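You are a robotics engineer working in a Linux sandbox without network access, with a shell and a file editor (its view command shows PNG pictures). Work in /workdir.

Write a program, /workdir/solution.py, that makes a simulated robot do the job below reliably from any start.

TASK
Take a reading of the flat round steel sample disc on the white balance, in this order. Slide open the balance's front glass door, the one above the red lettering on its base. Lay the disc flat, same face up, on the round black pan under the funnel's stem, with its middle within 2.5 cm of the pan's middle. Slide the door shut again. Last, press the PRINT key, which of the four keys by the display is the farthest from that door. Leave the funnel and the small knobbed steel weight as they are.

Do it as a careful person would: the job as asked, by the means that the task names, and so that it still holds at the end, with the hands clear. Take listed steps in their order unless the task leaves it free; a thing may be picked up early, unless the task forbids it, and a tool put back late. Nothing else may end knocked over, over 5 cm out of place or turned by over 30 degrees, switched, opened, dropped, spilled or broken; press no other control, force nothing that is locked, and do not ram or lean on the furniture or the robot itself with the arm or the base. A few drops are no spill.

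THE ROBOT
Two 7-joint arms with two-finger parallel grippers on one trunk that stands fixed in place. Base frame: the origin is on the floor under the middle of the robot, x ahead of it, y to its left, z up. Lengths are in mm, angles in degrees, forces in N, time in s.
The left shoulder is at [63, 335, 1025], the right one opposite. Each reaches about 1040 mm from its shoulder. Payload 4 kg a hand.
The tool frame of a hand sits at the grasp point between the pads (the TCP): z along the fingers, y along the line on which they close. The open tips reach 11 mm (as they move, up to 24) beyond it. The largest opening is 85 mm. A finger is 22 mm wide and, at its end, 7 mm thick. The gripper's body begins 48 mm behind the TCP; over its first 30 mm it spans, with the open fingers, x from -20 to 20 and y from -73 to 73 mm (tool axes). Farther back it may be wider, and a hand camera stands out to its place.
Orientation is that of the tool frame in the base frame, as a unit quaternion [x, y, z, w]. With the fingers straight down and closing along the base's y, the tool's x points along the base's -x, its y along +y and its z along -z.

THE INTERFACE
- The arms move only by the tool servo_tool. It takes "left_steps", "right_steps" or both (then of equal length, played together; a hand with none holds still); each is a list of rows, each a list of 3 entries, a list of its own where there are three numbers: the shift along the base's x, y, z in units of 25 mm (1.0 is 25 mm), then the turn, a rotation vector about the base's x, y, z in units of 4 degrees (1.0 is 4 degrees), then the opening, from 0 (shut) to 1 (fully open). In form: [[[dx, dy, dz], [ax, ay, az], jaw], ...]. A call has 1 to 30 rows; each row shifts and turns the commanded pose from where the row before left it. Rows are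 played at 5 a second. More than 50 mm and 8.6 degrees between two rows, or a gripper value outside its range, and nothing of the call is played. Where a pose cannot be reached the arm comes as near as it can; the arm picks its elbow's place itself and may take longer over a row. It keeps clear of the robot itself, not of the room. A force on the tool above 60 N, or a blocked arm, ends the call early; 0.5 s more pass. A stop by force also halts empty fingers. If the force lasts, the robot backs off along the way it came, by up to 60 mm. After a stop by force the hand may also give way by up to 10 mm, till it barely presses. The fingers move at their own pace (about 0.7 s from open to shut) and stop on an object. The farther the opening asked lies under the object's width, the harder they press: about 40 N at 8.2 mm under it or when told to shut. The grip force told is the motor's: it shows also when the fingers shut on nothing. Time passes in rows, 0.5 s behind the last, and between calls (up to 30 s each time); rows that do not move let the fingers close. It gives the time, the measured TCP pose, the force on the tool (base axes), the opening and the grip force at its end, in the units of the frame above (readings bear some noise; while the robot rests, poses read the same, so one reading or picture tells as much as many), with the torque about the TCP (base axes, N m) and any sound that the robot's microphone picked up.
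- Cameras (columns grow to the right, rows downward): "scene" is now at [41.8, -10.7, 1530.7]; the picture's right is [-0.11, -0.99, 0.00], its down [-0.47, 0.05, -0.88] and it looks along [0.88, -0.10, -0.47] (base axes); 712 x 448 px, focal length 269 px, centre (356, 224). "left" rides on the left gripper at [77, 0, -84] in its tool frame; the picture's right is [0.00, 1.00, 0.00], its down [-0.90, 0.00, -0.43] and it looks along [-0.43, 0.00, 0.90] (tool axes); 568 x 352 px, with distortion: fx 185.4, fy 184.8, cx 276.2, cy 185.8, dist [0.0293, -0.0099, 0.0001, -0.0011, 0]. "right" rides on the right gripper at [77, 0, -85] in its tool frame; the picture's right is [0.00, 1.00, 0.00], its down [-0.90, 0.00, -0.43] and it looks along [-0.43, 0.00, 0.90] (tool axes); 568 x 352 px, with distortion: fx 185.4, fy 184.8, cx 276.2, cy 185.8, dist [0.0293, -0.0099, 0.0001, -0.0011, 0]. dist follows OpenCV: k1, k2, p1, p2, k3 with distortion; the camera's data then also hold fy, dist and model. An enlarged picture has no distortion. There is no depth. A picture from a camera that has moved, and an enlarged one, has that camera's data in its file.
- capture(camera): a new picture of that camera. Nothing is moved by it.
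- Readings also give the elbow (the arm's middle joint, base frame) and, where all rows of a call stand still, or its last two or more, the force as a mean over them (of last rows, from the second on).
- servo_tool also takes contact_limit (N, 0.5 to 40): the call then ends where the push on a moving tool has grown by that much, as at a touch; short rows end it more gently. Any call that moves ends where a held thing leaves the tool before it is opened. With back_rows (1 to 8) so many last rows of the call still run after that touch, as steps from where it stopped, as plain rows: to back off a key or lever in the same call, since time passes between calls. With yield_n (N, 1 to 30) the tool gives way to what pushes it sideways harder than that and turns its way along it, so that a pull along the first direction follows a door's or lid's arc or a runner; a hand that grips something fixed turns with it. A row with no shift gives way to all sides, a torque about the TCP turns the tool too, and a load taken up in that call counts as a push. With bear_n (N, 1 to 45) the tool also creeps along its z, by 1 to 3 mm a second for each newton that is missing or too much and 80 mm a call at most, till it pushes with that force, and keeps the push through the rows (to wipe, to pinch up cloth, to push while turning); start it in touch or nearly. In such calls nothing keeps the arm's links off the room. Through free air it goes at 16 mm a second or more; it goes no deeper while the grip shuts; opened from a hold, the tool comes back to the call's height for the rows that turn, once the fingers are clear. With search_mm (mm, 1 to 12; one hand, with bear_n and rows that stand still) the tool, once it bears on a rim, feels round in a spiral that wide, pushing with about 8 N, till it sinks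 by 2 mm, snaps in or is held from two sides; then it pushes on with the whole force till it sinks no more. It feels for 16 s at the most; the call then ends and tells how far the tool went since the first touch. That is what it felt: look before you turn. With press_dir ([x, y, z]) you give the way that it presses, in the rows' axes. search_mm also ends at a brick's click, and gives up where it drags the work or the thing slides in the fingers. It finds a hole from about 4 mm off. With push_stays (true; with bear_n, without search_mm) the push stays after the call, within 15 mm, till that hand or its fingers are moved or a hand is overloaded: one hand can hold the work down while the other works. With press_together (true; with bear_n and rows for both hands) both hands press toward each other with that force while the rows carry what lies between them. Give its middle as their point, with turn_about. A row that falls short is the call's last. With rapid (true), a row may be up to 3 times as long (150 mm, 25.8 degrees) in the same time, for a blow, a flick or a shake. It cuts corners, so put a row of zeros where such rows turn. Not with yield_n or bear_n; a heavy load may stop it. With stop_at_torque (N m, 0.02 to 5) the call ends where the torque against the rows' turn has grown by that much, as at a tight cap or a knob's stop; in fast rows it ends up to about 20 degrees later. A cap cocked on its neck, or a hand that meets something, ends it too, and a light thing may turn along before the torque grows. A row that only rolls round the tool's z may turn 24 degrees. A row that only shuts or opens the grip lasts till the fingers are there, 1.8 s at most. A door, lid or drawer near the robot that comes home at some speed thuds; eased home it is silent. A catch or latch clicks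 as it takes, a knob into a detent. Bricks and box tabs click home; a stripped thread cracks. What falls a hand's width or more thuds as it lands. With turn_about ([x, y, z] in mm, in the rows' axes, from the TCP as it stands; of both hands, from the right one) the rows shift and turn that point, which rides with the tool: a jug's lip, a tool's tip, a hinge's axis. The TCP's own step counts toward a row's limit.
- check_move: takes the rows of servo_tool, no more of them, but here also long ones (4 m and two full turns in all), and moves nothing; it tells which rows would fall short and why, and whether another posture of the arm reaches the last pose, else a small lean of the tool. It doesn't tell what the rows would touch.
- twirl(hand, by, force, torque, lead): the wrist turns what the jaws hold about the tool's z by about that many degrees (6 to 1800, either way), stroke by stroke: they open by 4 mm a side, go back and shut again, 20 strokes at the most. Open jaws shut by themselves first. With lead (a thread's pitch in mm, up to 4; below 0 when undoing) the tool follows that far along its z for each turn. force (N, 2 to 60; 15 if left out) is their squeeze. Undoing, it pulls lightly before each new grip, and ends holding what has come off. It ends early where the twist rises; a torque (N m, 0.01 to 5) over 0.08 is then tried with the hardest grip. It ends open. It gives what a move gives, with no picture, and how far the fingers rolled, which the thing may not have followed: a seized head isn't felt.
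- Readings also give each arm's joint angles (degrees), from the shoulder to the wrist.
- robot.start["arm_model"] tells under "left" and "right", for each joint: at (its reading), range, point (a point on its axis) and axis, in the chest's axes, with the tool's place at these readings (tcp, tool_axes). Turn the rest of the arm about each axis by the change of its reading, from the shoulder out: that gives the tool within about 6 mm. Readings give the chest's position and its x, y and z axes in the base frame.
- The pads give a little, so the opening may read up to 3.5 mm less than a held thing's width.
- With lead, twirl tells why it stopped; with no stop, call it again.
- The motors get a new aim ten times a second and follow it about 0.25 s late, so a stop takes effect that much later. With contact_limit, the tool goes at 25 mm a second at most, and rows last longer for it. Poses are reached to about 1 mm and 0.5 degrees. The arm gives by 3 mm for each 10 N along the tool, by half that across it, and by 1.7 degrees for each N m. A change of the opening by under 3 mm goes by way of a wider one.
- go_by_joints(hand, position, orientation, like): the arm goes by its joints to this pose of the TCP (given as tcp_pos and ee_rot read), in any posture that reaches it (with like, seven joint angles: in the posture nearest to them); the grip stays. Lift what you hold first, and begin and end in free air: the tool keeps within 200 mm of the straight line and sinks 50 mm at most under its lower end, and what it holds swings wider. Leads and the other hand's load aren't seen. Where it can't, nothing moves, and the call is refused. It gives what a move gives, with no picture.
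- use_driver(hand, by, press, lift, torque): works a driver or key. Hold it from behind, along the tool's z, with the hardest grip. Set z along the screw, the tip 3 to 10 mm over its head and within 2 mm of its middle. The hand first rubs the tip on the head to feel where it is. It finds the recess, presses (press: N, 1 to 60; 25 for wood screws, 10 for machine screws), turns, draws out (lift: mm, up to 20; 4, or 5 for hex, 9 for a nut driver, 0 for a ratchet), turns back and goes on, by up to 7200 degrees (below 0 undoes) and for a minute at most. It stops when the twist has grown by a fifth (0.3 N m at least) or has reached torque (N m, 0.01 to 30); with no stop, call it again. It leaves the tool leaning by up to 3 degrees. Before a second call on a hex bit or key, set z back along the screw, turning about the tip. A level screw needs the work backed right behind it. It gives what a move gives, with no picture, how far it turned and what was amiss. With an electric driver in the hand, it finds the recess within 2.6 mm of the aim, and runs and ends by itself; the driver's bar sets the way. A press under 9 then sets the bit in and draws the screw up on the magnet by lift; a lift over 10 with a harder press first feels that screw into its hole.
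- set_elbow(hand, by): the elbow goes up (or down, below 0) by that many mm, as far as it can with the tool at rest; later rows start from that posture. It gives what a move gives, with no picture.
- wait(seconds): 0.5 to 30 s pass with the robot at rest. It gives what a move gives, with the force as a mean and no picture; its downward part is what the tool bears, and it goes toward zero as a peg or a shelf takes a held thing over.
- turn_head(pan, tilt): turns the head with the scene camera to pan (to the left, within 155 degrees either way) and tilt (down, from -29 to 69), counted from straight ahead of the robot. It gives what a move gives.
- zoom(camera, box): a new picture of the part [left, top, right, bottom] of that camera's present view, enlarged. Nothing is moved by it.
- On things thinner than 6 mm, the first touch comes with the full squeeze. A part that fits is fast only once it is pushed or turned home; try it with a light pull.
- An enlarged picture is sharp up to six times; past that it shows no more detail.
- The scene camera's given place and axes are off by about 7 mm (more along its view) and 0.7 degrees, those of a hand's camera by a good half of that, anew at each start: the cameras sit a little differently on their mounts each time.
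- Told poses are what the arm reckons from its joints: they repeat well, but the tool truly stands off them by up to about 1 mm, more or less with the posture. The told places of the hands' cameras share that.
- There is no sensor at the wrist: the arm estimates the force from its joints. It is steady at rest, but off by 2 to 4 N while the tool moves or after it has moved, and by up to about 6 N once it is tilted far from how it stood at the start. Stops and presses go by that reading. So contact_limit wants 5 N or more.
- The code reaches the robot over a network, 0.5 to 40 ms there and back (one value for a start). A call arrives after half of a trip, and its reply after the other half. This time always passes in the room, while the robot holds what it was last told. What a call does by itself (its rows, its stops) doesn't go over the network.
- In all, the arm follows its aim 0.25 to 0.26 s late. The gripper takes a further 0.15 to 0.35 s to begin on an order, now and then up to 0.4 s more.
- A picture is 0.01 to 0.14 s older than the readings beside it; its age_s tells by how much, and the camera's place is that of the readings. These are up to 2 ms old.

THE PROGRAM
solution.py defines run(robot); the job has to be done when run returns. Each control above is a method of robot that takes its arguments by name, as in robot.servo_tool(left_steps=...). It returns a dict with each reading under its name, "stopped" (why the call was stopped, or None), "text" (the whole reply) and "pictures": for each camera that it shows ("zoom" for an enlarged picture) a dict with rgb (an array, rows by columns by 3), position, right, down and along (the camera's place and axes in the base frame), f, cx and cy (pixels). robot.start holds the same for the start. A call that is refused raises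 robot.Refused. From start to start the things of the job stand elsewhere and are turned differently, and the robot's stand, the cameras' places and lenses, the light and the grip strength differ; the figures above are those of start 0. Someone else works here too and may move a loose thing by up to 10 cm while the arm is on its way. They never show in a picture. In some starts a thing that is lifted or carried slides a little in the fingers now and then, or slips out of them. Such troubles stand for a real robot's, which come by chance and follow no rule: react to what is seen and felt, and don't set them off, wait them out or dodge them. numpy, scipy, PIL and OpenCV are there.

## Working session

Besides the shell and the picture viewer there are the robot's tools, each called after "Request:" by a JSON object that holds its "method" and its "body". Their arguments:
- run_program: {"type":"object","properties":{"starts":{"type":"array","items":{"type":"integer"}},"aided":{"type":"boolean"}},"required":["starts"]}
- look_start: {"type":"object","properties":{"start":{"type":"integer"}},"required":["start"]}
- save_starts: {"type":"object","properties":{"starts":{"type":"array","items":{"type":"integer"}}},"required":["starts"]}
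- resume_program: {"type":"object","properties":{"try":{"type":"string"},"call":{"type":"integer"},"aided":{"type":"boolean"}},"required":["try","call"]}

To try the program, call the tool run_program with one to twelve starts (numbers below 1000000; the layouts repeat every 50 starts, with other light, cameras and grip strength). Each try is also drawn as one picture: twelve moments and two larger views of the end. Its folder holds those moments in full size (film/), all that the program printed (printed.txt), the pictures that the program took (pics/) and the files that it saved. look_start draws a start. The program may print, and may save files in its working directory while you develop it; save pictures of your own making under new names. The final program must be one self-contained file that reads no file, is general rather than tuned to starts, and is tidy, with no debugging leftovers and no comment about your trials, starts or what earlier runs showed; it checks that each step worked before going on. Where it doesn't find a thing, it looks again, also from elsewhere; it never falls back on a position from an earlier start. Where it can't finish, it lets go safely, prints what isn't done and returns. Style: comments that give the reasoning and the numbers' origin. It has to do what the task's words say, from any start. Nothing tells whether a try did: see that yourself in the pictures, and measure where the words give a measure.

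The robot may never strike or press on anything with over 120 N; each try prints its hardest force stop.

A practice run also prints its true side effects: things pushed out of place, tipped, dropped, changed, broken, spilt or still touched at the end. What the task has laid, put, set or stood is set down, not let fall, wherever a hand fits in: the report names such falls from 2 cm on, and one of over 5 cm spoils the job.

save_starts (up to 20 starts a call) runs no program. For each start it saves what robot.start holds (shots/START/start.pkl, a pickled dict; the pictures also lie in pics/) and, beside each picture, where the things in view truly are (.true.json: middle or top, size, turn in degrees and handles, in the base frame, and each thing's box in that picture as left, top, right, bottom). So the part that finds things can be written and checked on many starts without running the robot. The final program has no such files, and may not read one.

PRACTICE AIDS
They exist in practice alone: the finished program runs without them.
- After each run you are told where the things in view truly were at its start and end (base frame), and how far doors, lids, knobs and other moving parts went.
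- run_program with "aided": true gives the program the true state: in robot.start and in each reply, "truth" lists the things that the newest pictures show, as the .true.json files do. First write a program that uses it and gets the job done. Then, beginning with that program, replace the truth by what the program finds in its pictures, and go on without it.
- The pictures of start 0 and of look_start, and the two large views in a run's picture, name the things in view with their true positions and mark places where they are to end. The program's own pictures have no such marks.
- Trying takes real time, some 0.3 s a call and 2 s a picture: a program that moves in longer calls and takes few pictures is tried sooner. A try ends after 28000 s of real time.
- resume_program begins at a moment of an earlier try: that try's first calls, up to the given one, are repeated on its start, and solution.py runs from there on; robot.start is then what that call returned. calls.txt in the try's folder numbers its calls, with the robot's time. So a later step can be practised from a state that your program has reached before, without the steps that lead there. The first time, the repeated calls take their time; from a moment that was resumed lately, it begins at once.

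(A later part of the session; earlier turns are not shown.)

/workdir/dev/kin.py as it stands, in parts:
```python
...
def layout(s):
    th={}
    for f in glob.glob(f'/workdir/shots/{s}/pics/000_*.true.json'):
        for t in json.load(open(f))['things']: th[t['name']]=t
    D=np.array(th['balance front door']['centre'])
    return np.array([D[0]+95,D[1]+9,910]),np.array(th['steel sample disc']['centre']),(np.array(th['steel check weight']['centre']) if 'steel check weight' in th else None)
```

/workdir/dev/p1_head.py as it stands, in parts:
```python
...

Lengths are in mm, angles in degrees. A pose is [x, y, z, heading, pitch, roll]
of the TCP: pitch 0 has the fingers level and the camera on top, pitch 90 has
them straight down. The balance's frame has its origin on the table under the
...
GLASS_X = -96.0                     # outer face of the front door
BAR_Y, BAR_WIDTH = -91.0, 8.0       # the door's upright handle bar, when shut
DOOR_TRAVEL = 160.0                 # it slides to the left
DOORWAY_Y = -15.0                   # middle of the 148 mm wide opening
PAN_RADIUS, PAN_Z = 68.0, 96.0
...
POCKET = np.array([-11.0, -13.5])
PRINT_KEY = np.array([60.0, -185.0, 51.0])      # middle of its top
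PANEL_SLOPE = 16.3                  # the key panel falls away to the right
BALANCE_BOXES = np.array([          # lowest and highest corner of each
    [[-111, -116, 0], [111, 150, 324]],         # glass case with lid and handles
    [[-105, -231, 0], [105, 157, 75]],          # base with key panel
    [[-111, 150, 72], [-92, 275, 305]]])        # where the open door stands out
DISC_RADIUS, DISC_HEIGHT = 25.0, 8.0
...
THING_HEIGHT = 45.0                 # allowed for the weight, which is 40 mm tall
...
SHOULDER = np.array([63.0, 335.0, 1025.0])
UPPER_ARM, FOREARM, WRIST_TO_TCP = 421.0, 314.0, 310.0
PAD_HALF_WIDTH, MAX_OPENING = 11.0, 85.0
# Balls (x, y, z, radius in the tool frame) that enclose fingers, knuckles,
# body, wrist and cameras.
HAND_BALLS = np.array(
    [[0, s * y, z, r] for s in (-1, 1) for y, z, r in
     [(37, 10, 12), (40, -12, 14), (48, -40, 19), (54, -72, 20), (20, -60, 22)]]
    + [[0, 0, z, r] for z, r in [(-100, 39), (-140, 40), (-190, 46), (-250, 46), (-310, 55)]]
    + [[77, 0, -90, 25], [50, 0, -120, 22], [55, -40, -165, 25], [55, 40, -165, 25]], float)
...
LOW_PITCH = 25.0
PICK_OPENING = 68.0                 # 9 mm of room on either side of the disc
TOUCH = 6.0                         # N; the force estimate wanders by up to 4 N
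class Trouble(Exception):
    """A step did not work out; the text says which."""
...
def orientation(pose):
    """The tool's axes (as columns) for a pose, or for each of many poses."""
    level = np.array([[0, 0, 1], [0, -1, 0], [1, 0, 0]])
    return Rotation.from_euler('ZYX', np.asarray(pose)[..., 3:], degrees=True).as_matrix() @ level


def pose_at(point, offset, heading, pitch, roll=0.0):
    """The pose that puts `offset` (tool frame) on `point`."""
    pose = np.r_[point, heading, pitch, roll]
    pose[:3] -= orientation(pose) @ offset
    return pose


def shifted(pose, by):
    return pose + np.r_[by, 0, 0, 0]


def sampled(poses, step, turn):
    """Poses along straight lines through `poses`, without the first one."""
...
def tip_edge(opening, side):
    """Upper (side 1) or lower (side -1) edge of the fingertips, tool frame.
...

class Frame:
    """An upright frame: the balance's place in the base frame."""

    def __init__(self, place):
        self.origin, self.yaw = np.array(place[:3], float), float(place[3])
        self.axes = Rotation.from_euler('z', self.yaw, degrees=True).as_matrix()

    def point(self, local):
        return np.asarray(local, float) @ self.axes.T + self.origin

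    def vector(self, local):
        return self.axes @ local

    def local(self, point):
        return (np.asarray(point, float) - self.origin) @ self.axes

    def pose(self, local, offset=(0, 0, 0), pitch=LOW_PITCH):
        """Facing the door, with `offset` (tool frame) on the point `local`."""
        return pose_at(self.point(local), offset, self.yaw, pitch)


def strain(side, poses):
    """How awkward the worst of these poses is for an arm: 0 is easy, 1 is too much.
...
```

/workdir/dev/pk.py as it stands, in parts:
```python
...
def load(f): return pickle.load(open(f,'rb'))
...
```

```bash
cd /workdir && python3 - <<'EOF'
s=open('dev/p1_head.py').read()
s=s.replace("""A pose is [x, y, z, heading, pitch, roll]
of the TCP:""","""A pose is [x, y, z, heading, bank, pitch]
of the TCP:""")
s=s.replace("""    level = np.array([[0, 0, 1], [0, -1, 0], [1, 0, 0]])
    return Rotation.from_euler('ZYX', np.asarray(pose)[..., 3:], degrees=True).as_matrix() @ level""","""    return Rotation.from_euler('ZXY', np.asarray(pose)[..., 3:], degrees=True).as_matrix() @ LEVEL""")
s=s.replace("def pose_at(point, offset, heading, pitch, roll=0.0):","def pose_at(point, offset, heading, pitch, bank=0.0):").replace("np.r_[point, heading, pitch, roll]","np.r_[point, heading, bank, pitch]")
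s=s.replace("PAD_HALF_WIDTH, MAX_OPENING = 11.0, 85.0\n","PAD_HALF_WIDTH, MAX_OPENING = 11.0, 85.0\nLEVEL = np.array([[0, 0, 1], [0, -1, 0], [1, 0, 0]])    # tool axes at zero angles\n")
s=s.replace('''class Frame:''','''def disc_seat(pitch):
    """Where the middle of the disc belongs in the tool frame for a rim grasp.

    The pads' lowest edge is 1 mm over the table. The rim gets the most room for
    error in the middle of the stretch of pad that lies within 5 mm of that edge.
    """
    slope = np.tan(np.radians(min(pitch, 89.9)))
    ahead = (min(5 * slope, 2 * PAD_HALF_WIDTH) - 5 / slope) / 2
    return (tip_edge(2 * DISC_RADIUS, -1)
            + orientation([0, 0, 0, 0, 0, pitch]).T @ [ahead, 0, DISC_HEIGHT / 2 - 1])


class Frame:''')
open('dev/p1_head.py','w').write(s)
EOF
cat > dev/p3_hand.py <<'EOF'


# ---------------------------------------------------------------- one hand

class Hand:
    """Moves one arm along straight lines and keeps its latest readings."""

    def __init__(self, robot, name):
        self.robot, self.name = robot, name
        self.side = 1 if name == 'left' else -1
        self.reply = robot.start
        self.opening = min(self.width, MAX_OPENING)
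        self.mount = None                       # the camera's mount error, once measured
        # Of the headings a full turn apart, the last joint tells which one holds.
        x, y, _ = self.position - SHOULDER * [1, self.side, 1]
        heading = np.degrees(np.arctan2(y, x)) - self.side * self.reply[name + '_joint angles'][6]
        self.pose = np.r_[0, 0, 0, heading, 0, 90.0]    # the commanded pose
        self.pose = self.measured()

    @property
    def position(self):
        return np.array(self.reply[self.name + '_tcp_pos'])

    @property
    def width(self):
        return self.reply[self.name + '_grip_width']

    def measured(self):
        turn = Rotation.from_quat(self.reply[self.name + '_ee_rot']) * Rotation.from_matrix(LEVEL.T)
        change = turn.as_euler('ZXY', degrees=True) - self.pose[3:]
        return np.r_[self.position, self.pose[3:] + (change + 180) % 360 - 180]

    def rows(self, path):
        path = np.vstack([self.pose, path])
        turns = Rotation.from_matrix(orientation(path))
        spins = (turns[1:] * turns[:-1].inv()).as_rotvec(degrees=True)
        return [[(shift / 25).tolist(), (spin / 4).tolist(), self.opening / MAX_OPENING]
                for shift, spin in zip(np.diff(path[:, :3], axis=0), spins)]

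    def play(self, path, **options):
        """Plays a row for each pose; returns why it was stopped, or None."""
        for first in range(0, len(path), 30):
            part = path[first:first + 30]
            self.reply = self.robot.servo_tool(**{self.name + '_steps': self.rows(part)}, **options)
            self.pose = part[-1]
            if self.reply['stopped']:
                self.pose = self.measured()
                return self.reply['stopped']
        return None

    def can_follow(self, poses):
        """Asks the controller whether it would reach all of these poses in turn."""
        rows = self.rows(sampled([self.pose, *poses], 1000, 45))
        return 'fall short' not in self.robot.check_move(**{self.name + '_steps': rows})['text']

    def move(self, *poses, step=30.0):
        """Through free air, by at most `step` mm and a like turn in each row."""
        for target in poses:
            for _ in range(2):
                stopped = self.play(sampled([self.pose, target], step, min(step / 3, 8)))
                if stopped:
                    raise Trouble(f'the {self.name} hand was stopped: {stopped}')
                miss = np.linalg.norm(self.position - target[:3])
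                if miss < 2:
                    break
                self.pose = self.measured()     # make up for the rest in a second go
            if miss > 8:
                raise Trouble(f'the {self.name} hand fell {miss:.0f} mm short of a pose')

    def creep(self, target, step=2.0, limit=TOUCH):
        """Slowly toward `target`; returns whether a contact ended the move.

        The force estimate can jump in free air, so a stop only counts if a
        second go gets no farther.
        """
        place = None
        while self.play(sampled([self.pose, target], step, 2), contact_limit=limit):
            if place is not None and np.linalg.norm(self.position - place) < 1.5:
                return True
            place = self.position
            way = (target - self.pose)[:3]
            self.play([shifted(self.pose, -2 * way / np.linalg.norm(way))])
        return False

    def touch(self, expected, way, slack, limit=TOUCH):
        """Feels along the unit vector `way` for a surface met at the pose `expected`.

        Returns how far past that pose it was met, or None if it was not met. The
        arm is soft (about 1 N a mm), so the aim lies well behind the surface.
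        """
        target = shifted(expected, way * (slack + 1.5 * limit))
        for _ in range(3):
            stopped = self.play(sampled([self.pose, target], 2.0, 2), contact_limit=limit)
            past = (self.position - expected[:3]) @ way
            if not stopped:
                return None
            if past > -slack:
                break
            self.play([shifted(self.pose, -2 * way)])   # too early: perhaps only noise
        return past

    def grip(self, opening):
        self.opening = opening
        self.play([self.pose])

    def holds_disc(self):
        """The pads give, so the opening reads up to 3.5 mm under the disc's width."""
        return self.opening == 0 and -5 < self.width - 2 * DISC_RADIUS < 3
EOF
cat > dev/p4_job.py <<'EOF'


# ---------------------------------------------------------------- the job

class Job:
    def __init__(self, robot):
        self.robot = robot
        self.left, self.right = Hand(robot, 'left'), Hand(robot, 'right')
        self.hand = self.right          # the one at work; the other is parked
        self.loader = self.right        # the one that works the door and the pan
        self.balance = None
        self.disc = None                # its middle, as last seen
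        self.things = []                # (x, y, radius) of other loose things on the table

    # ---- getting about

    @staticmethod
    def parked(hand):
        """Beside the robot and above all that stands on the table."""
        return np.array([300, 570 * hand.side, 1210, 0, 0, 85.0])

    @staticmethod
    def lookout(hand):
        """Close to where the hands start, tilted so that the camera sees the table."""
        return np.array([370, 130 * hand.side, 1190, 0, 0, 42.0])

    def hub(self):
        """In front of the door, clear of everything."""
        return self.balance.pose([-200, -40, 190], pitch=30)

    def clearance(self, poses):
        """The least gap between the hand and the balance or a thing on the table."""
        poses = np.atleast_2d(poses)
        balls = poses[:, None, :3] + HAND_BALLS[:, :3] @ orientation(poses).transpose(0, 2, 1)
        local = self.balance.local(balls)
        gaps = [np.linalg.norm(local - np.clip(local, *box), axis=-1) for box in BALANCE_BOXES]
        for x, y, radius in self.things:
            aside = np.linalg.norm(balls[..., :2] - [x, y], axis=-1) - radius
            gaps.append(np.hypot(np.maximum(aside, 0), np.maximum(local[..., 2] - THING_HEIGHT, 0)))
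        return (np.array(gaps) - HAND_BALLS[:, 3]).min()

    def travel(self, target):
        """Straight to `target` if that is clear, else by way of the hub."""
        hand = self.hand
        needed = min(15, self.clearance([hand.pose, target]) - 3)
        back = self.balance.vector([-80, 0, 60])
        for route in ([target], [self.hub(), target],
                      [shifted(hand.pose, back), shifted(target, back), target]):
            if self.clearance(sampled([hand.pose, *route], 15, 5)) >= needed and hand.can_follow(route):
                return hand.move(*route)
        raise Trouble('no clear way for the hand')

    def use(self, hand):
        """Parks the hand at work and brings in the other one."""
        if hand is not self.hand:
            self.travel(self.lookout(self.hand))
            self.hand.move(self.parked(self.hand))
            self.hand = hand
            hand.move(self.lookout(hand))

    # ---- the steps

    def survey(self):
        self.left.move(self.parked(self.left))
        hand = self.right
        hand.move(np.r_[340, -140, 1200, 0, 0, 90], self.lookout(hand))
        self.find_balance()
        # The arm from the far side works with its wrist well bent, if it reaches.
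        work = [self.balance.pose(point) for point in
                ([-45, DOORWAY_Y, 115], [-120, BAR_Y, 160], [-120, BAR_Y + DOOR_TRAVEL, 160], [-170, DOORWAY_Y, 20])]
        self.loader = min((self.right, self.left), key=lambda h: strain(h.side, work))
        if strain(-1, work) < 0.9:
            self.loader = self.right
        self.use(self.loader)
        self.measure_balance()

    def slide_door(self, start, end):
        """Straddles the handle bar loosely and pushes it from `start` to `end` (its y)."""
        self.use(self.loader)
        hand, balance = self.hand, self.balance
        opening, height = 24.0, 160.0
        edge, play = tip_edge(opening, 1), (opening - BAR_WIDTH) / 2
        inward, way = balance.vector([1, 0, 0]), balance.vector([0, np.sign(end - start), 0])
        on_glass = balance.pose([GLASS_X, start, height], edge)
        self.travel(shifted(on_glass, -45 * inward))
        hand.grip(opening)
        hand.move(shifted(on_glass, -22 * inward))
        # The bar stands out 14 mm: a finger that lands on it stops that much early.
        past = hand.touch(on_glass, inward, slack=5)
        if past is None or abs(past) > 5:
            raise Trouble('the door glass is not where it was seen')
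        hand.move(shifted(hand.pose, -3.5 * inward))
        at_stop = shifted(hand.pose, (abs(end - start) + play) * way)
        if hand.creep(shifted(at_stop, -12 * way), step=5, limit=2 * TOUCH):
            raise Trouble('the door sticks')
        past = hand.touch(at_stop, way, slack=5, limit=8)
        if past is None or abs(past) > 6:
            raise Trouble('the door did not come to its stop')
        free = shifted(hand.pose, -(play - 1) * way)
        hand.move(free, shifted(free, -50 * inward), step=15)

    def grasp_pose(self, disc, heading, pitch):
        return pose_at(disc, disc_seat(pitch), self.balance.yaw + heading, pitch)

    def route_cost(self, hand, poses):
        """Awkward postures and tight spots both count; 1 or more is a poor choice."""
        poses = sampled(poses, 20, 10)
        gap = self.clearance(poses)
        return strain(hand.side, poses) + (np.inf if gap < 6 else max(0, 25 - gap) / 40)

    def carry_route(self, grasp, goal):
        """From over `grasp` to over `goal`, round the balance's base and as low as is clear."""
        start, end = self.balance.local([grasp[:3], goal[:3]])
        corner = shifted(grasp, self.balance.vector([min(0, end[0] - start[0]), 0, 0]))
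        for lift in (15, THING_HEIGHT + 20):
            route = [shifted(pose, [0, 0, lift]) for pose in (grasp, corner, goal)]
            if self.clearance(sampled(route, 15, 5)) > min(15, self.clearance([grasp, goal])):
                break
        return route

    def plan_pick(self):
        """Chooses hand, grasp, carrying route and (if it needs one) a set-down pose.

        Only a low grasp fits through the door. Where the robot's trunk or the
        weight is in the way of that, the disc is first moved, by any grasp, to
        a spot in front of the door.
        """
        hover = [0, 0, 80]
        doorstep = self.balance.point([-165, DOORWAY_Y, DISC_HEIGHT / 2])
        spots = [self.balance.point([x, DOORWAY_Y + y, DISC_HEIGHT / 2])
                 for x in (-165, -190, -215) for y in (0, 50, -50)]
        spots = [(self.route_cost(self.loader, [shifted(low, hover), low]), spot)
                 for spot in spots for low in [self.grasp_pose(spot, 0, LOW_PITCH)]
                 if np.linalg.norm(spot - self.disc) > 25]
        plans = []
        for hand, pitch in itertools.product((self.right, self.left), (LOW_PITCH, 45, 65, 90)):
            direct = hand is self.loader and pitch == LOW_PITCH
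            if direct:
                extra, goal = 0.0, self.grasp_pose(doorstep, 0, pitch)
            else:
                extra, goal = min(
                    ((0.5 + max(after, self.route_cost(hand, [shifted(down, hover), down])) / 2, down)
                     for after, spot in spots for heading in (0, -30, 30, -60, 60)
                     for down in [self.grasp_pose(spot, heading, pitch)]), key=lambda option: option[0])
                extra += 0.3 * (hand is not self.loader)
            for heading in range(-120, 121, 15):
                grasp = self.grasp_pose(self.disc, heading, pitch)
                route = self.carry_route(grasp, goal)
                cost = extra + abs(heading) / 400 + self.route_cost(hand, [shifted(grasp, hover), grasp, *route])
                plans.append((cost, hand, grasp, route, None if direct else goal))
        for cost, hand, grasp, route, goal in sorted(plans, key=lambda plan: plan[0])[:25]:
            if cost < 3:
                self.use(hand)
                if hand.can_follow([shifted(grasp, hover), grasp, *route]):
                    return grasp, route, goal
        raise Trouble('no grasp reaches the disc')

    def pick(self, grasp):
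        """Takes the disc by its rim. Returns False if it has been moved meanwhile."""
        hand, planned = self.hand, self.disc
        self.travel(shifted(grasp, [0, 0, 80]))
        hand.grip(PICK_OPENING)
        for height, allowed in ((80, 15), (12, 6)):
            hand.move(shifted(grasp, [0, 0, height]), step=15)
            if not self.look_at_disc() or np.linalg.norm(self.disc - planned) > allowed:
                hand.move(shifted(grasp, [0, 0, 80]), step=15)
                return False
            grasp, planned = shifted(grasp, self.disc - planned), self.disc
        # The pads swing forward as they shut, which also brings them lower.
        dip = (tip_edge(2 * DISC_RADIUS, -1) - tip_edge(PICK_OPENING, -1))[2] * np.sin(np.radians(grasp[5]))
        hand.move(shifted(grasp, [0, 0, 7]), step=10)
        past = hand.touch(shifted(grasp, [0, 0, -1 - dip]), np.array([0, 0, -1.0]), slack=4)
        if past is not None and abs(past) <= 4:
            hand.move(shifted(hand.pose, [0, 0, dip + 1.5]))
            if self.look_at_disc() and np.linalg.norm(self.disc - planned) < 4:
                hand.grip(0)
                if hand.holds_disc():
                    return True
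                hand.grip(PICK_OPENING)
        hand.move(shifted(grasp, [0, 0, 80]), step=15)
        return False

    def carry(self, *poses, step=15.0):
        """Moves with the disc; returns whether it is still held."""
        for pose in poses:
            try:
                self.hand.move(pose, step=step)
            except Trouble:
                if self.hand.holds_disc():
                    raise
            if not self.hand.holds_disc():
                return False
        return True

    def lay_down(self, pose):
        """Lowers the disc to `pose`, or till it bears on something, and lets go."""
        hand = self.hand
        if hand.creep(pose, step=1.5, limit=5):
            hand.play([shifted(hand.pose, [0, 0, 1.5])])
        hand.grip(2 * DISC_RADIUS + 8)

    def put_on_pan(self):
        """Carries the held disc through the doorway and lays it on the pan's front.

        In the pocket itself the block would leave no room for the left finger.
        """
        hand, balance = self.hand, self.balance
        seat = disc_seat(LOW_PITCH)
        height = PAN_Z + DISC_HEIGHT / 2
        if not self.carry(balance.pose([-160, DOORWAY_Y, height + 12], seat)):
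            return
        self.note_hold()
        over = balance.pose([-36, DOORWAY_Y, height + 10], seat)
        blocked = hand.creep(over, step=5, limit=8)
        if hand.holds_disc():
            if blocked:
                raise Trouble('the hand met something in the doorway')
            self.lay_down(shifted(over, [0, 0, -10.5]))
        self.leave_case()

    def leave_case(self):
        hand, balance = self.hand, self.balance
        hand.move(shifted(hand.pose, balance.vector([-35, 0, 6])), step=6)
        x, y, z = balance.local(hand.pose[:3])
        hand.move(balance.pose([min(x, -135), y, z + 10]), step=15)

    def seat_disc(self):
        """Slides the disc into the pocket with the tips of the nearly shut fingers.

        Two tips 16 mm apart keep the disc centred, with its middle 23.5 mm ahead
        of their lower edge. That edge stays 3.5 mm over the pan, above the strip.
        """
        hand, balance = self.hand, self.balance
        opening, lead = 16.0, 23.5
        edge = tip_edge(opening, -1)
        x, y, _ = balance.local(self.disc)
        hand.grip(opening)
        y = np.clip(y, DOORWAY_Y - 6, DOORWAY_Y + 6)
        hand.move(balance.pose([x - lead - 25, y, PAN_Z + 12], edge), step=15)
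        hand.move(balance.pose([x - lead - 6, y, PAN_Z + 3.5], edge), step=6)
        hand.creep(balance.pose([POCKET[0] + 1 - lead, POCKET[1] - 1, PAN_Z + 3.5], edge), limit=5)
        self.leave_case()

    def load_disc(self):
        """Looks, then does whatever brings the disc nearer to the pocket, until it is there."""
        for _ in range(14):
            self.find_disc()
            x, y, z = self.balance.local(self.disc)
            if z > PAN_Z:
                if abs(x - POCKET[0]) < 3 and abs(y - POCKET[1]) < 5:
                    return
                self.use(self.loader)
                self.seat_disc()
                continue
            grasp, route, goal = self.plan_pick()
            if not (self.pick(grasp) and self.carry(*route)):
                continue
            if goal is None:
                self.put_on_pan()
            else:
                self.lay_down(shifted(goal, [0, 0, -1]))
                self.hand.move(shifted(self.hand.pose, [0, 0, 80]), step=15)
        raise Trouble('the disc did not come to lie in the middle of the pan')

    def press_print(self):
        """Presses with the lower edge of the shut fingertips, laid along the panel."""
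        balance = self.balance
        key = balance.point(PRINT_KEY)
        slope = np.radians(PANEL_SLOPE)
        down = balance.vector([0, np.sin(slope), -np.cos(slope)])
        # Flatter approaches reach farther; turned to the left they stay off the case.
        options = [(hand, pose_at(key, tip_edge(0, -1), balance.yaw + heading, pitch, PANEL_SLOPE))
                   for hand in (self.right, self.left)
                   for heading, pitch in ((0, 60), (0, 50), (3, 42), (6, 35), (10, 28), (14, 22))]
        hand, on_key = min(options, key=lambda o: self.route_cost(o[0], [shifted(o[1], -50 * down), o[1]]) if False else strain(o[0].side, [shifted(o[1], -50 * down), o[1]]))
        self.use(hand)
        over = shifted(on_key, -45 * down)
        outside = shifted(over, balance.vector([-190, -25, 30]))
        self.travel(outside)
        hand.grip(0)
        hand.move(over, step=20)
        hand.move(shifted(on_key, -7 * down), step=10)
        clicked = False
        for depth in (4, 8, 12):
            hand.play(sampled([hand.pose, shifted(on_key, depth * down)], 1.5, 2), contact_limit=8)
            clicked = 'click' in str(hand.reply.get('heard'))
            if clicked:
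                break
        hand.move(over, outside, step=20)
        if not clicked:
            raise Trouble('the PRINT key did not click')


def run(robot):
    job = Job(robot)
    job.survey()
    job.slide_door(BAR_Y, BAR_Y + DOOR_TRAVEL)
    job.load_disc()
    job.slide_door(BAR_Y + DOOR_TRAVEL, BAR_Y)
    job.press_print()
    print('done')
EOF
cat > dev/stub.py <<'EOF'


# ---- DEV: truth stubs and logging
import pickle, traceback
class Spy:
    def __init__(s, robot):
        s.r=robot; s.start=robot.start; s.Refused=robot.Refused; s.truth={}; s.log=open('log.txt','w'); s.pics=[]; s.last=robot.start; s.tag=''; s.n=0
        s.note(robot.start)
    def note(s,rep):
        for t in rep.get('truth') or []: s.truth[t['name']]=t
    def __getattr__(s,name):
        f=getattr(s.r,name)
        def g(**kw):
            rep=f(**kw); s.note(rep); s.n+=1
            if name=='servo_tool':
                h='left' if 'left_steps' in kw else 'right'; s.last=rep
                st=[x.name for x in traceback.extract_stack()[-7:-1] if x.name not in('play','run','run0','<module>','g')]
                print(s.n,rep['clock'],'/'.join(st[-3:]),h[0],len(kw[h+'_steps']),rep[h+'_tcp_pos'],'F',rep[h+'_force'],'w',rep[h+'_grip_width'],'J',[int(x) for x in rep[h+'_joint angles']],rep.get('heard') or '',(rep['stopped'] or '')[:150],file=s.log,flush=True)
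                if rep['stopped'] and 'as much as was asked' not in rep['stopped']: print(rep['clock'],'STOP',rep['stopped'][:150])
            elif name=='check_move': print(s.n,'check',rep['text'][:200],file=s.log,flush=True)
            elif name in('capture','zoom'):
                p=dict(list(rep['pictures'].values())[0]); p['rgb']=cv2.imencode('.png',p['rgb'])[1]
                h=kw['camera']
                p.update(tag=s.tag,cam=h,kind=name,call=s.n,truth={t['name']:t for t in rep.get('truth') or []},tcp=rep.get(h+'_tcp_pos'),rot=rep.get(h+'_ee_rot'),width=rep.get(h+'_grip_width'))
                s.pics.append(p); d=p['truth'].get('steel sample disc')
                print(s.n,name,s.tag,d and (d['centre'],d['tilt']),file=s.log,flush=True)
            return rep
        return g
def zoom_on(job,P,radius,tag):
    h=job.hand; job.robot.tag=tag
    R=orientation(h.pose); v=R.T@(np.array(P)-h.pose[:3])-[77,0,-85]
    x=v[1]; y=-0.9033*v[0]-0.429*v[2]; z=-0.429*v[0]+0.9033*v[2]
    u=276.2+185.4*x/z; w=185.8+185*y/z; hh=max(30,185*radius/z); hw=hh*568/352
    hw=min(hw,284);hh=min(hh,176)
    u=np.clip(u,hw,568-hw); w=np.clip(w,hh,352-hh)
    job.robot.zoom(camera=h.name,box=[int(u-hw),int(w-hh),int(u+hw),int(w+hh)])
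def snap(job,tag,cam=None):
    job.robot.tag=tag; job.robot.capture(camera=cam or job.hand.name)
def find_balance(s):
    snap(s,'lookout'); D=s.robot.truth['balance front door']['centre']; s.balance=Frame([D[0]+95,D[1]+9,910,0])
def measure_balance(s):
    s.travel(s.hub()); snap(s,'hub'); s.robot.tag='fingers'; s.robot.zoom(camera=s.hand.name,box=[176,180,376,304])
    zoom_on(s,s.balance.point([0,-70,80]),100,'bal1')
    s.travel(s.balance.pose([-190,-170,170],pitch=35)); zoom_on(s,s.balance.point([0,-70,80]),100,'bal2')
def look_at_disc(s):
    zoom_on(s,s.disc,45,'disc'); t=s.robot.truth
    s.disc=np.array(t['steel sample disc']['centre']); return True
def find_disc(s):
    snap(s,'find'); t=s.robot.truth
    if 'steel sample disc' not in s.robot.pics[-1]['truth']: snap(s,'find','scene')
    s.disc=np.array(t['steel sample disc']['centre']); print(s.robot.last['clock'],'disc',s.balance.local(s.disc),t['steel sample disc']['tilt'])
    if 'steel check weight' in t: s.things=[(*t['steel check weight']['centre'][:2],12)]
    if s.disc[2]>1000: zoom_on(s,s.disc,70,'onpan')
def note_hold(s): zoom_on(s,s.hand.pose[:3]+orientation(s.hand.pose)@disc_seat(25),40,'held')
Job.find_balance=find_balance; Job.measure_balance=measure_balance; Job.look_at_disc=look_at_disc; Job.find_disc=find_disc; Job.note_hold=note_hold
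_pp=Job.plan_pick
def pp(s):
    g,r,goal=_pp(s); print('  plan',s.hand.name,g[3:],'lift',round(r[0][2]-g[2]),None if goal is None else (s.balance.local(goal[:3]).round(),goal[3:])); return g,r,goal
Job.plan_pick=pp
run0=run
def run(robot):
    spy=Spy(robot)
    try: run0(spy)
    except Exception as e: print('EXC',repr(e)[:300]); traceback.print_exc(file=spy.log)
    finally: pickle.dump(spy.pics,open('pics.pkl','wb'))
EOF
cat dev/p1_head.py dev/p3_hand.py dev/p4_job.py dev/stub.py > solution.py
cat > dev/plan_test.py <<'EOF'
import sys,time,pickle; sys.path.insert(0,'dev')
from kin import layout
exec(''.join(open(f'dev/{n}.py').read() for n in ('p1_head','p3_hand','p4_job')))
np.set_printoptions(precision=0,suppress=True)
class R: pass
for s in range(50):
    r=R(); r.start=pickle.load(open(f'shots/{s}/start.pkl','rb'))
    j=Job(r); B,d,w=layout(s); j.balance=Frame([*B,0]); j.disc=d; j.things=[] if w is None else [(w[0],w[1],12)]
    if s==7: j.loader=j.left
    Hand.can_follow=lambda s,p:True; Job.use=lambda s,h:setattr(s,'hand',h)
    t=time.time(); g,route,goal=j.plan_pick()
    print(s,B[:2],j.balance.local(d)[:2],j.hand.name[0],g[[3,5]],'lift',round(route[0][2]-g[2]),'c %.2f gap %d'%(j.route_cost(j.hand,[shifted(g,[0,0,80]),g,*route]),j.clearance(sampled([g,*route],10,5))),None if goal is None else (j.balance.local(goal[:3])[:2],goal[3]),'%.1fs'%(time.time()-t))
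EOF
python3 dev/plan_test.py | sed 's/np.float64//; s/array//'
```

```text
0 [837.  79.] [-199. -167.] r [-30.  25.] lift 15 c 0.00 gap 43 None 0.3s
1 [587. 129.] [-369. -176.] r [-45.  65.] lift 15 c 0.00 gap 25 (([-193.,   35.]), (0.0)) 0.3s
2 [687. -71.] [ -52. -353.] r [-45.  65.] lift 15 c 0.00 gap 25 (([-193.,   35.]), (0.0)) 0.4s
3 [837.  79.] [-295.  -66.] r [-30.  25.] lift 15 c 0.00 gap 43 None 0.3s
4 [687.  29.] [-317.  -71.] r [-30.  25.] lift 15 c 0.29 gap 43 None 0.3s
5 [587.  29.] [-411. -320.] r [-75.  25.] lift 15 c 0.77 gap 43 None 0.3s
6 [587. 129.] [-407.  -61.] r [ 0. 90.] lift 15 c 0.20 gap 16 (([-215.,  -15.]), (-60.0)) 0.3s
7 [937. 179.] [-229. -411.] l [ 0. 25.] lift 15 c 0.57 gap 43 None 0.3s
8 [687. 129.] [-414.  -24.] r [ 0. 65.] lift 15 c 0.00 gap 25 (([-193.,   35.]), (0.0)) 0.3s
9 [687.  29.] [-236.    0.] r [-15.  25.] lift 15 c 0.29 gap 43 None 0.3s
10 [587.  79.] [-152. -165.] r [-30.  25.] lift 15 c 0.51 gap 16 None 0.4s
11 [587. 129.] [-319. -173.] r [ 0. 65.] lift 15 c 0.00 gap 25 (([-193.,   35.]), (0.0)) 0.4s
12 [737.  79.] [-390. -257.] r [-60.  25.] lift 15 c 0.42 gap 43 None 0.3s
13 [687. 129.] [-172. -361.] r [-75.  25.] lift 15 c 0.13 gap 23 None 0.3s
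14 [687.  29.] [-412.   81.] r [ 0. 65.] lift 15 c 0.00 gap 25 (([-193.,   35.]), (0.0)) 0.3s
15 [787. 129.] [-345. -276.] r [-60.  25.] lift 15 c 0.20 gap 43 None 0.3s
16 [637.  79.] [-195. -503.] r [ 0. 90.] lift 65 c 0.33 gap 11 (([-215.,   35.]), (-60.0)) 0.3s
17 [637. 129.] [-150. -423.] r [-75.  25.] lift 15 c 0.24 gap 25 None 0.3s
18 [587. 129.] [-162. -107.] r [-30.  25.] lift 15 c 0.15 gap 21 None 0.2s
19 [687. 129.] [-215. -289.] r [-60.  25.] lift 15 c 0.16 gap 43 None 0.4s
20 [837.  79.] [-349. -199.] r [-60.  25.] lift 15 c 0.07 gap 43 None 0.4s
21 [587.  29.] [-355. -211.] r [-60.  25.] lift 15 c 0.59 gap 43 None 0.4s
22 [687. 129.] [-197. -213.] r [-30.  65.] lift 65 c 0.00 gap 25 (([-193.,   35.]), (0.0)) 0.4s
23 [587. 129.] [-399.  -67.] r [-45.  65.] lift 15 c 0.19 gap 25 (([-193.,   35.]), (0.0)) 0.4s
24 [887. 129.] [-263. -278.] r [-45.  25.] lift 15 c 0.00 gap 43 None 0.4s
25 [887. 129.] [-206. -242.] r [-30.  25.] lift 15 c 0.00 gap 43 None 0.4s
26 [887. 129.] [-162. -250.] r [ 0. 65.] lift 65 c 0.00 gap 33 (([-218.,  -67.]), (30.0)) 0.4s
27 [787. 129.] [-215. -270.] r [-45.  25.] lift 15 c 0.03 gap 43 None 0.4s
28 [687. 129.] [-402. -277.] r [-30.  65.] lift 15 c 0.00 gap 25 (([-193.,   35.]), (0.0)) 0.4s
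29 [637.  79.] [-157.   54.] r [ 0. 25.] lift 15 c 0.18 gap 35 None 0.4s
30 [587. 129.] [-178. -194.] r [-45.  25.] lift 15 c 0.18 gap 31 None 0.4s
31 [637. 179.] [-227.  -67.] r [-15.  25.] lift 15 c 0.00 gap 43 None 0.4s
32 [687. 129.] [-231. -113.] r [-30.  25.] lift 15 c 0.02 gap 37 None 0.4s
33 [737.  79.] [-162.  -94.] r [-15.  25.] lift 15 c 0.10 gap 30 None 0.3s
34 [837.  79.] [-403. -221.] r [-60.  25.] lift 15 c 0.21 gap 43 None 0.4s
35 [637.  79.] [-166.  -52.] r [-15.  25.] lift 15 c 0.18 gap 34 None 0.3s
36 [887. 129.] [-309. -313.] r [-60.  25.] lift 15 c 0.00 gap 43 None 0.4s
37 [587. 129.] [-245. -151.] r [-45.  25.] lift 15 c 0.19 gap 43 None 0.3s
38 [737.  79.] [-354.   95.] r [-15.  25.] lift 15 c 0.09 gap 43 None 0.3s
39 [587. 129.] [-260. -557.] r [75. 65.] lift 65 c 0.06 gap 25 (([-193.,   35.]), (0.0)) 0.4s
40 [637.  79.] [-196. -207.] r [-45.  65.] lift 65 c 0.06 gap 25 (([-193.,   35.]), (0.0)) 0.3s
41 [787.  29.] [-289.   -3.] r [-15.  25.] lift 15 c 0.15 gap 43 None 0.3s
42 [587. 129.] [-367.   82.] r [45. 65.] lift 15 c 0.00 gap 25 (([-193.,   35.]), (0.0)) 0.2s
43 [587. 179.] [-367. -270.] r [-75.  25.] lift 15 c 0.62 gap 26 None 0.3s
44 [587. 129.] [-373. -115.] r [-45.  65.] lift 15 c 0.00 gap 25 (([-193.,   35.]), (0.0)) 0.3s
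45 [687. 129.] [-348. -298.] r [-60.  25.] lift 15 c 0.42 gap 43 None 0.3s
46 [737.  79.] [-278.  164.] r [ 0. 25.] lift 15 c 0.07 gap 43 None 0.2s
47 [837.  79.] [-358. -147.] r [-45.  25.] lift 15 c 0.07 gap 43 None 0.2s
48 [787. 129.] [-357. -303.] r [-75.  25.] lift 15 c 0.23 gap 43 None 0.2s
49 [687.  29.] [-362.  -55.] r [-45.  25.] lift 15 c 0.29 gap 43 None 0.2s
```

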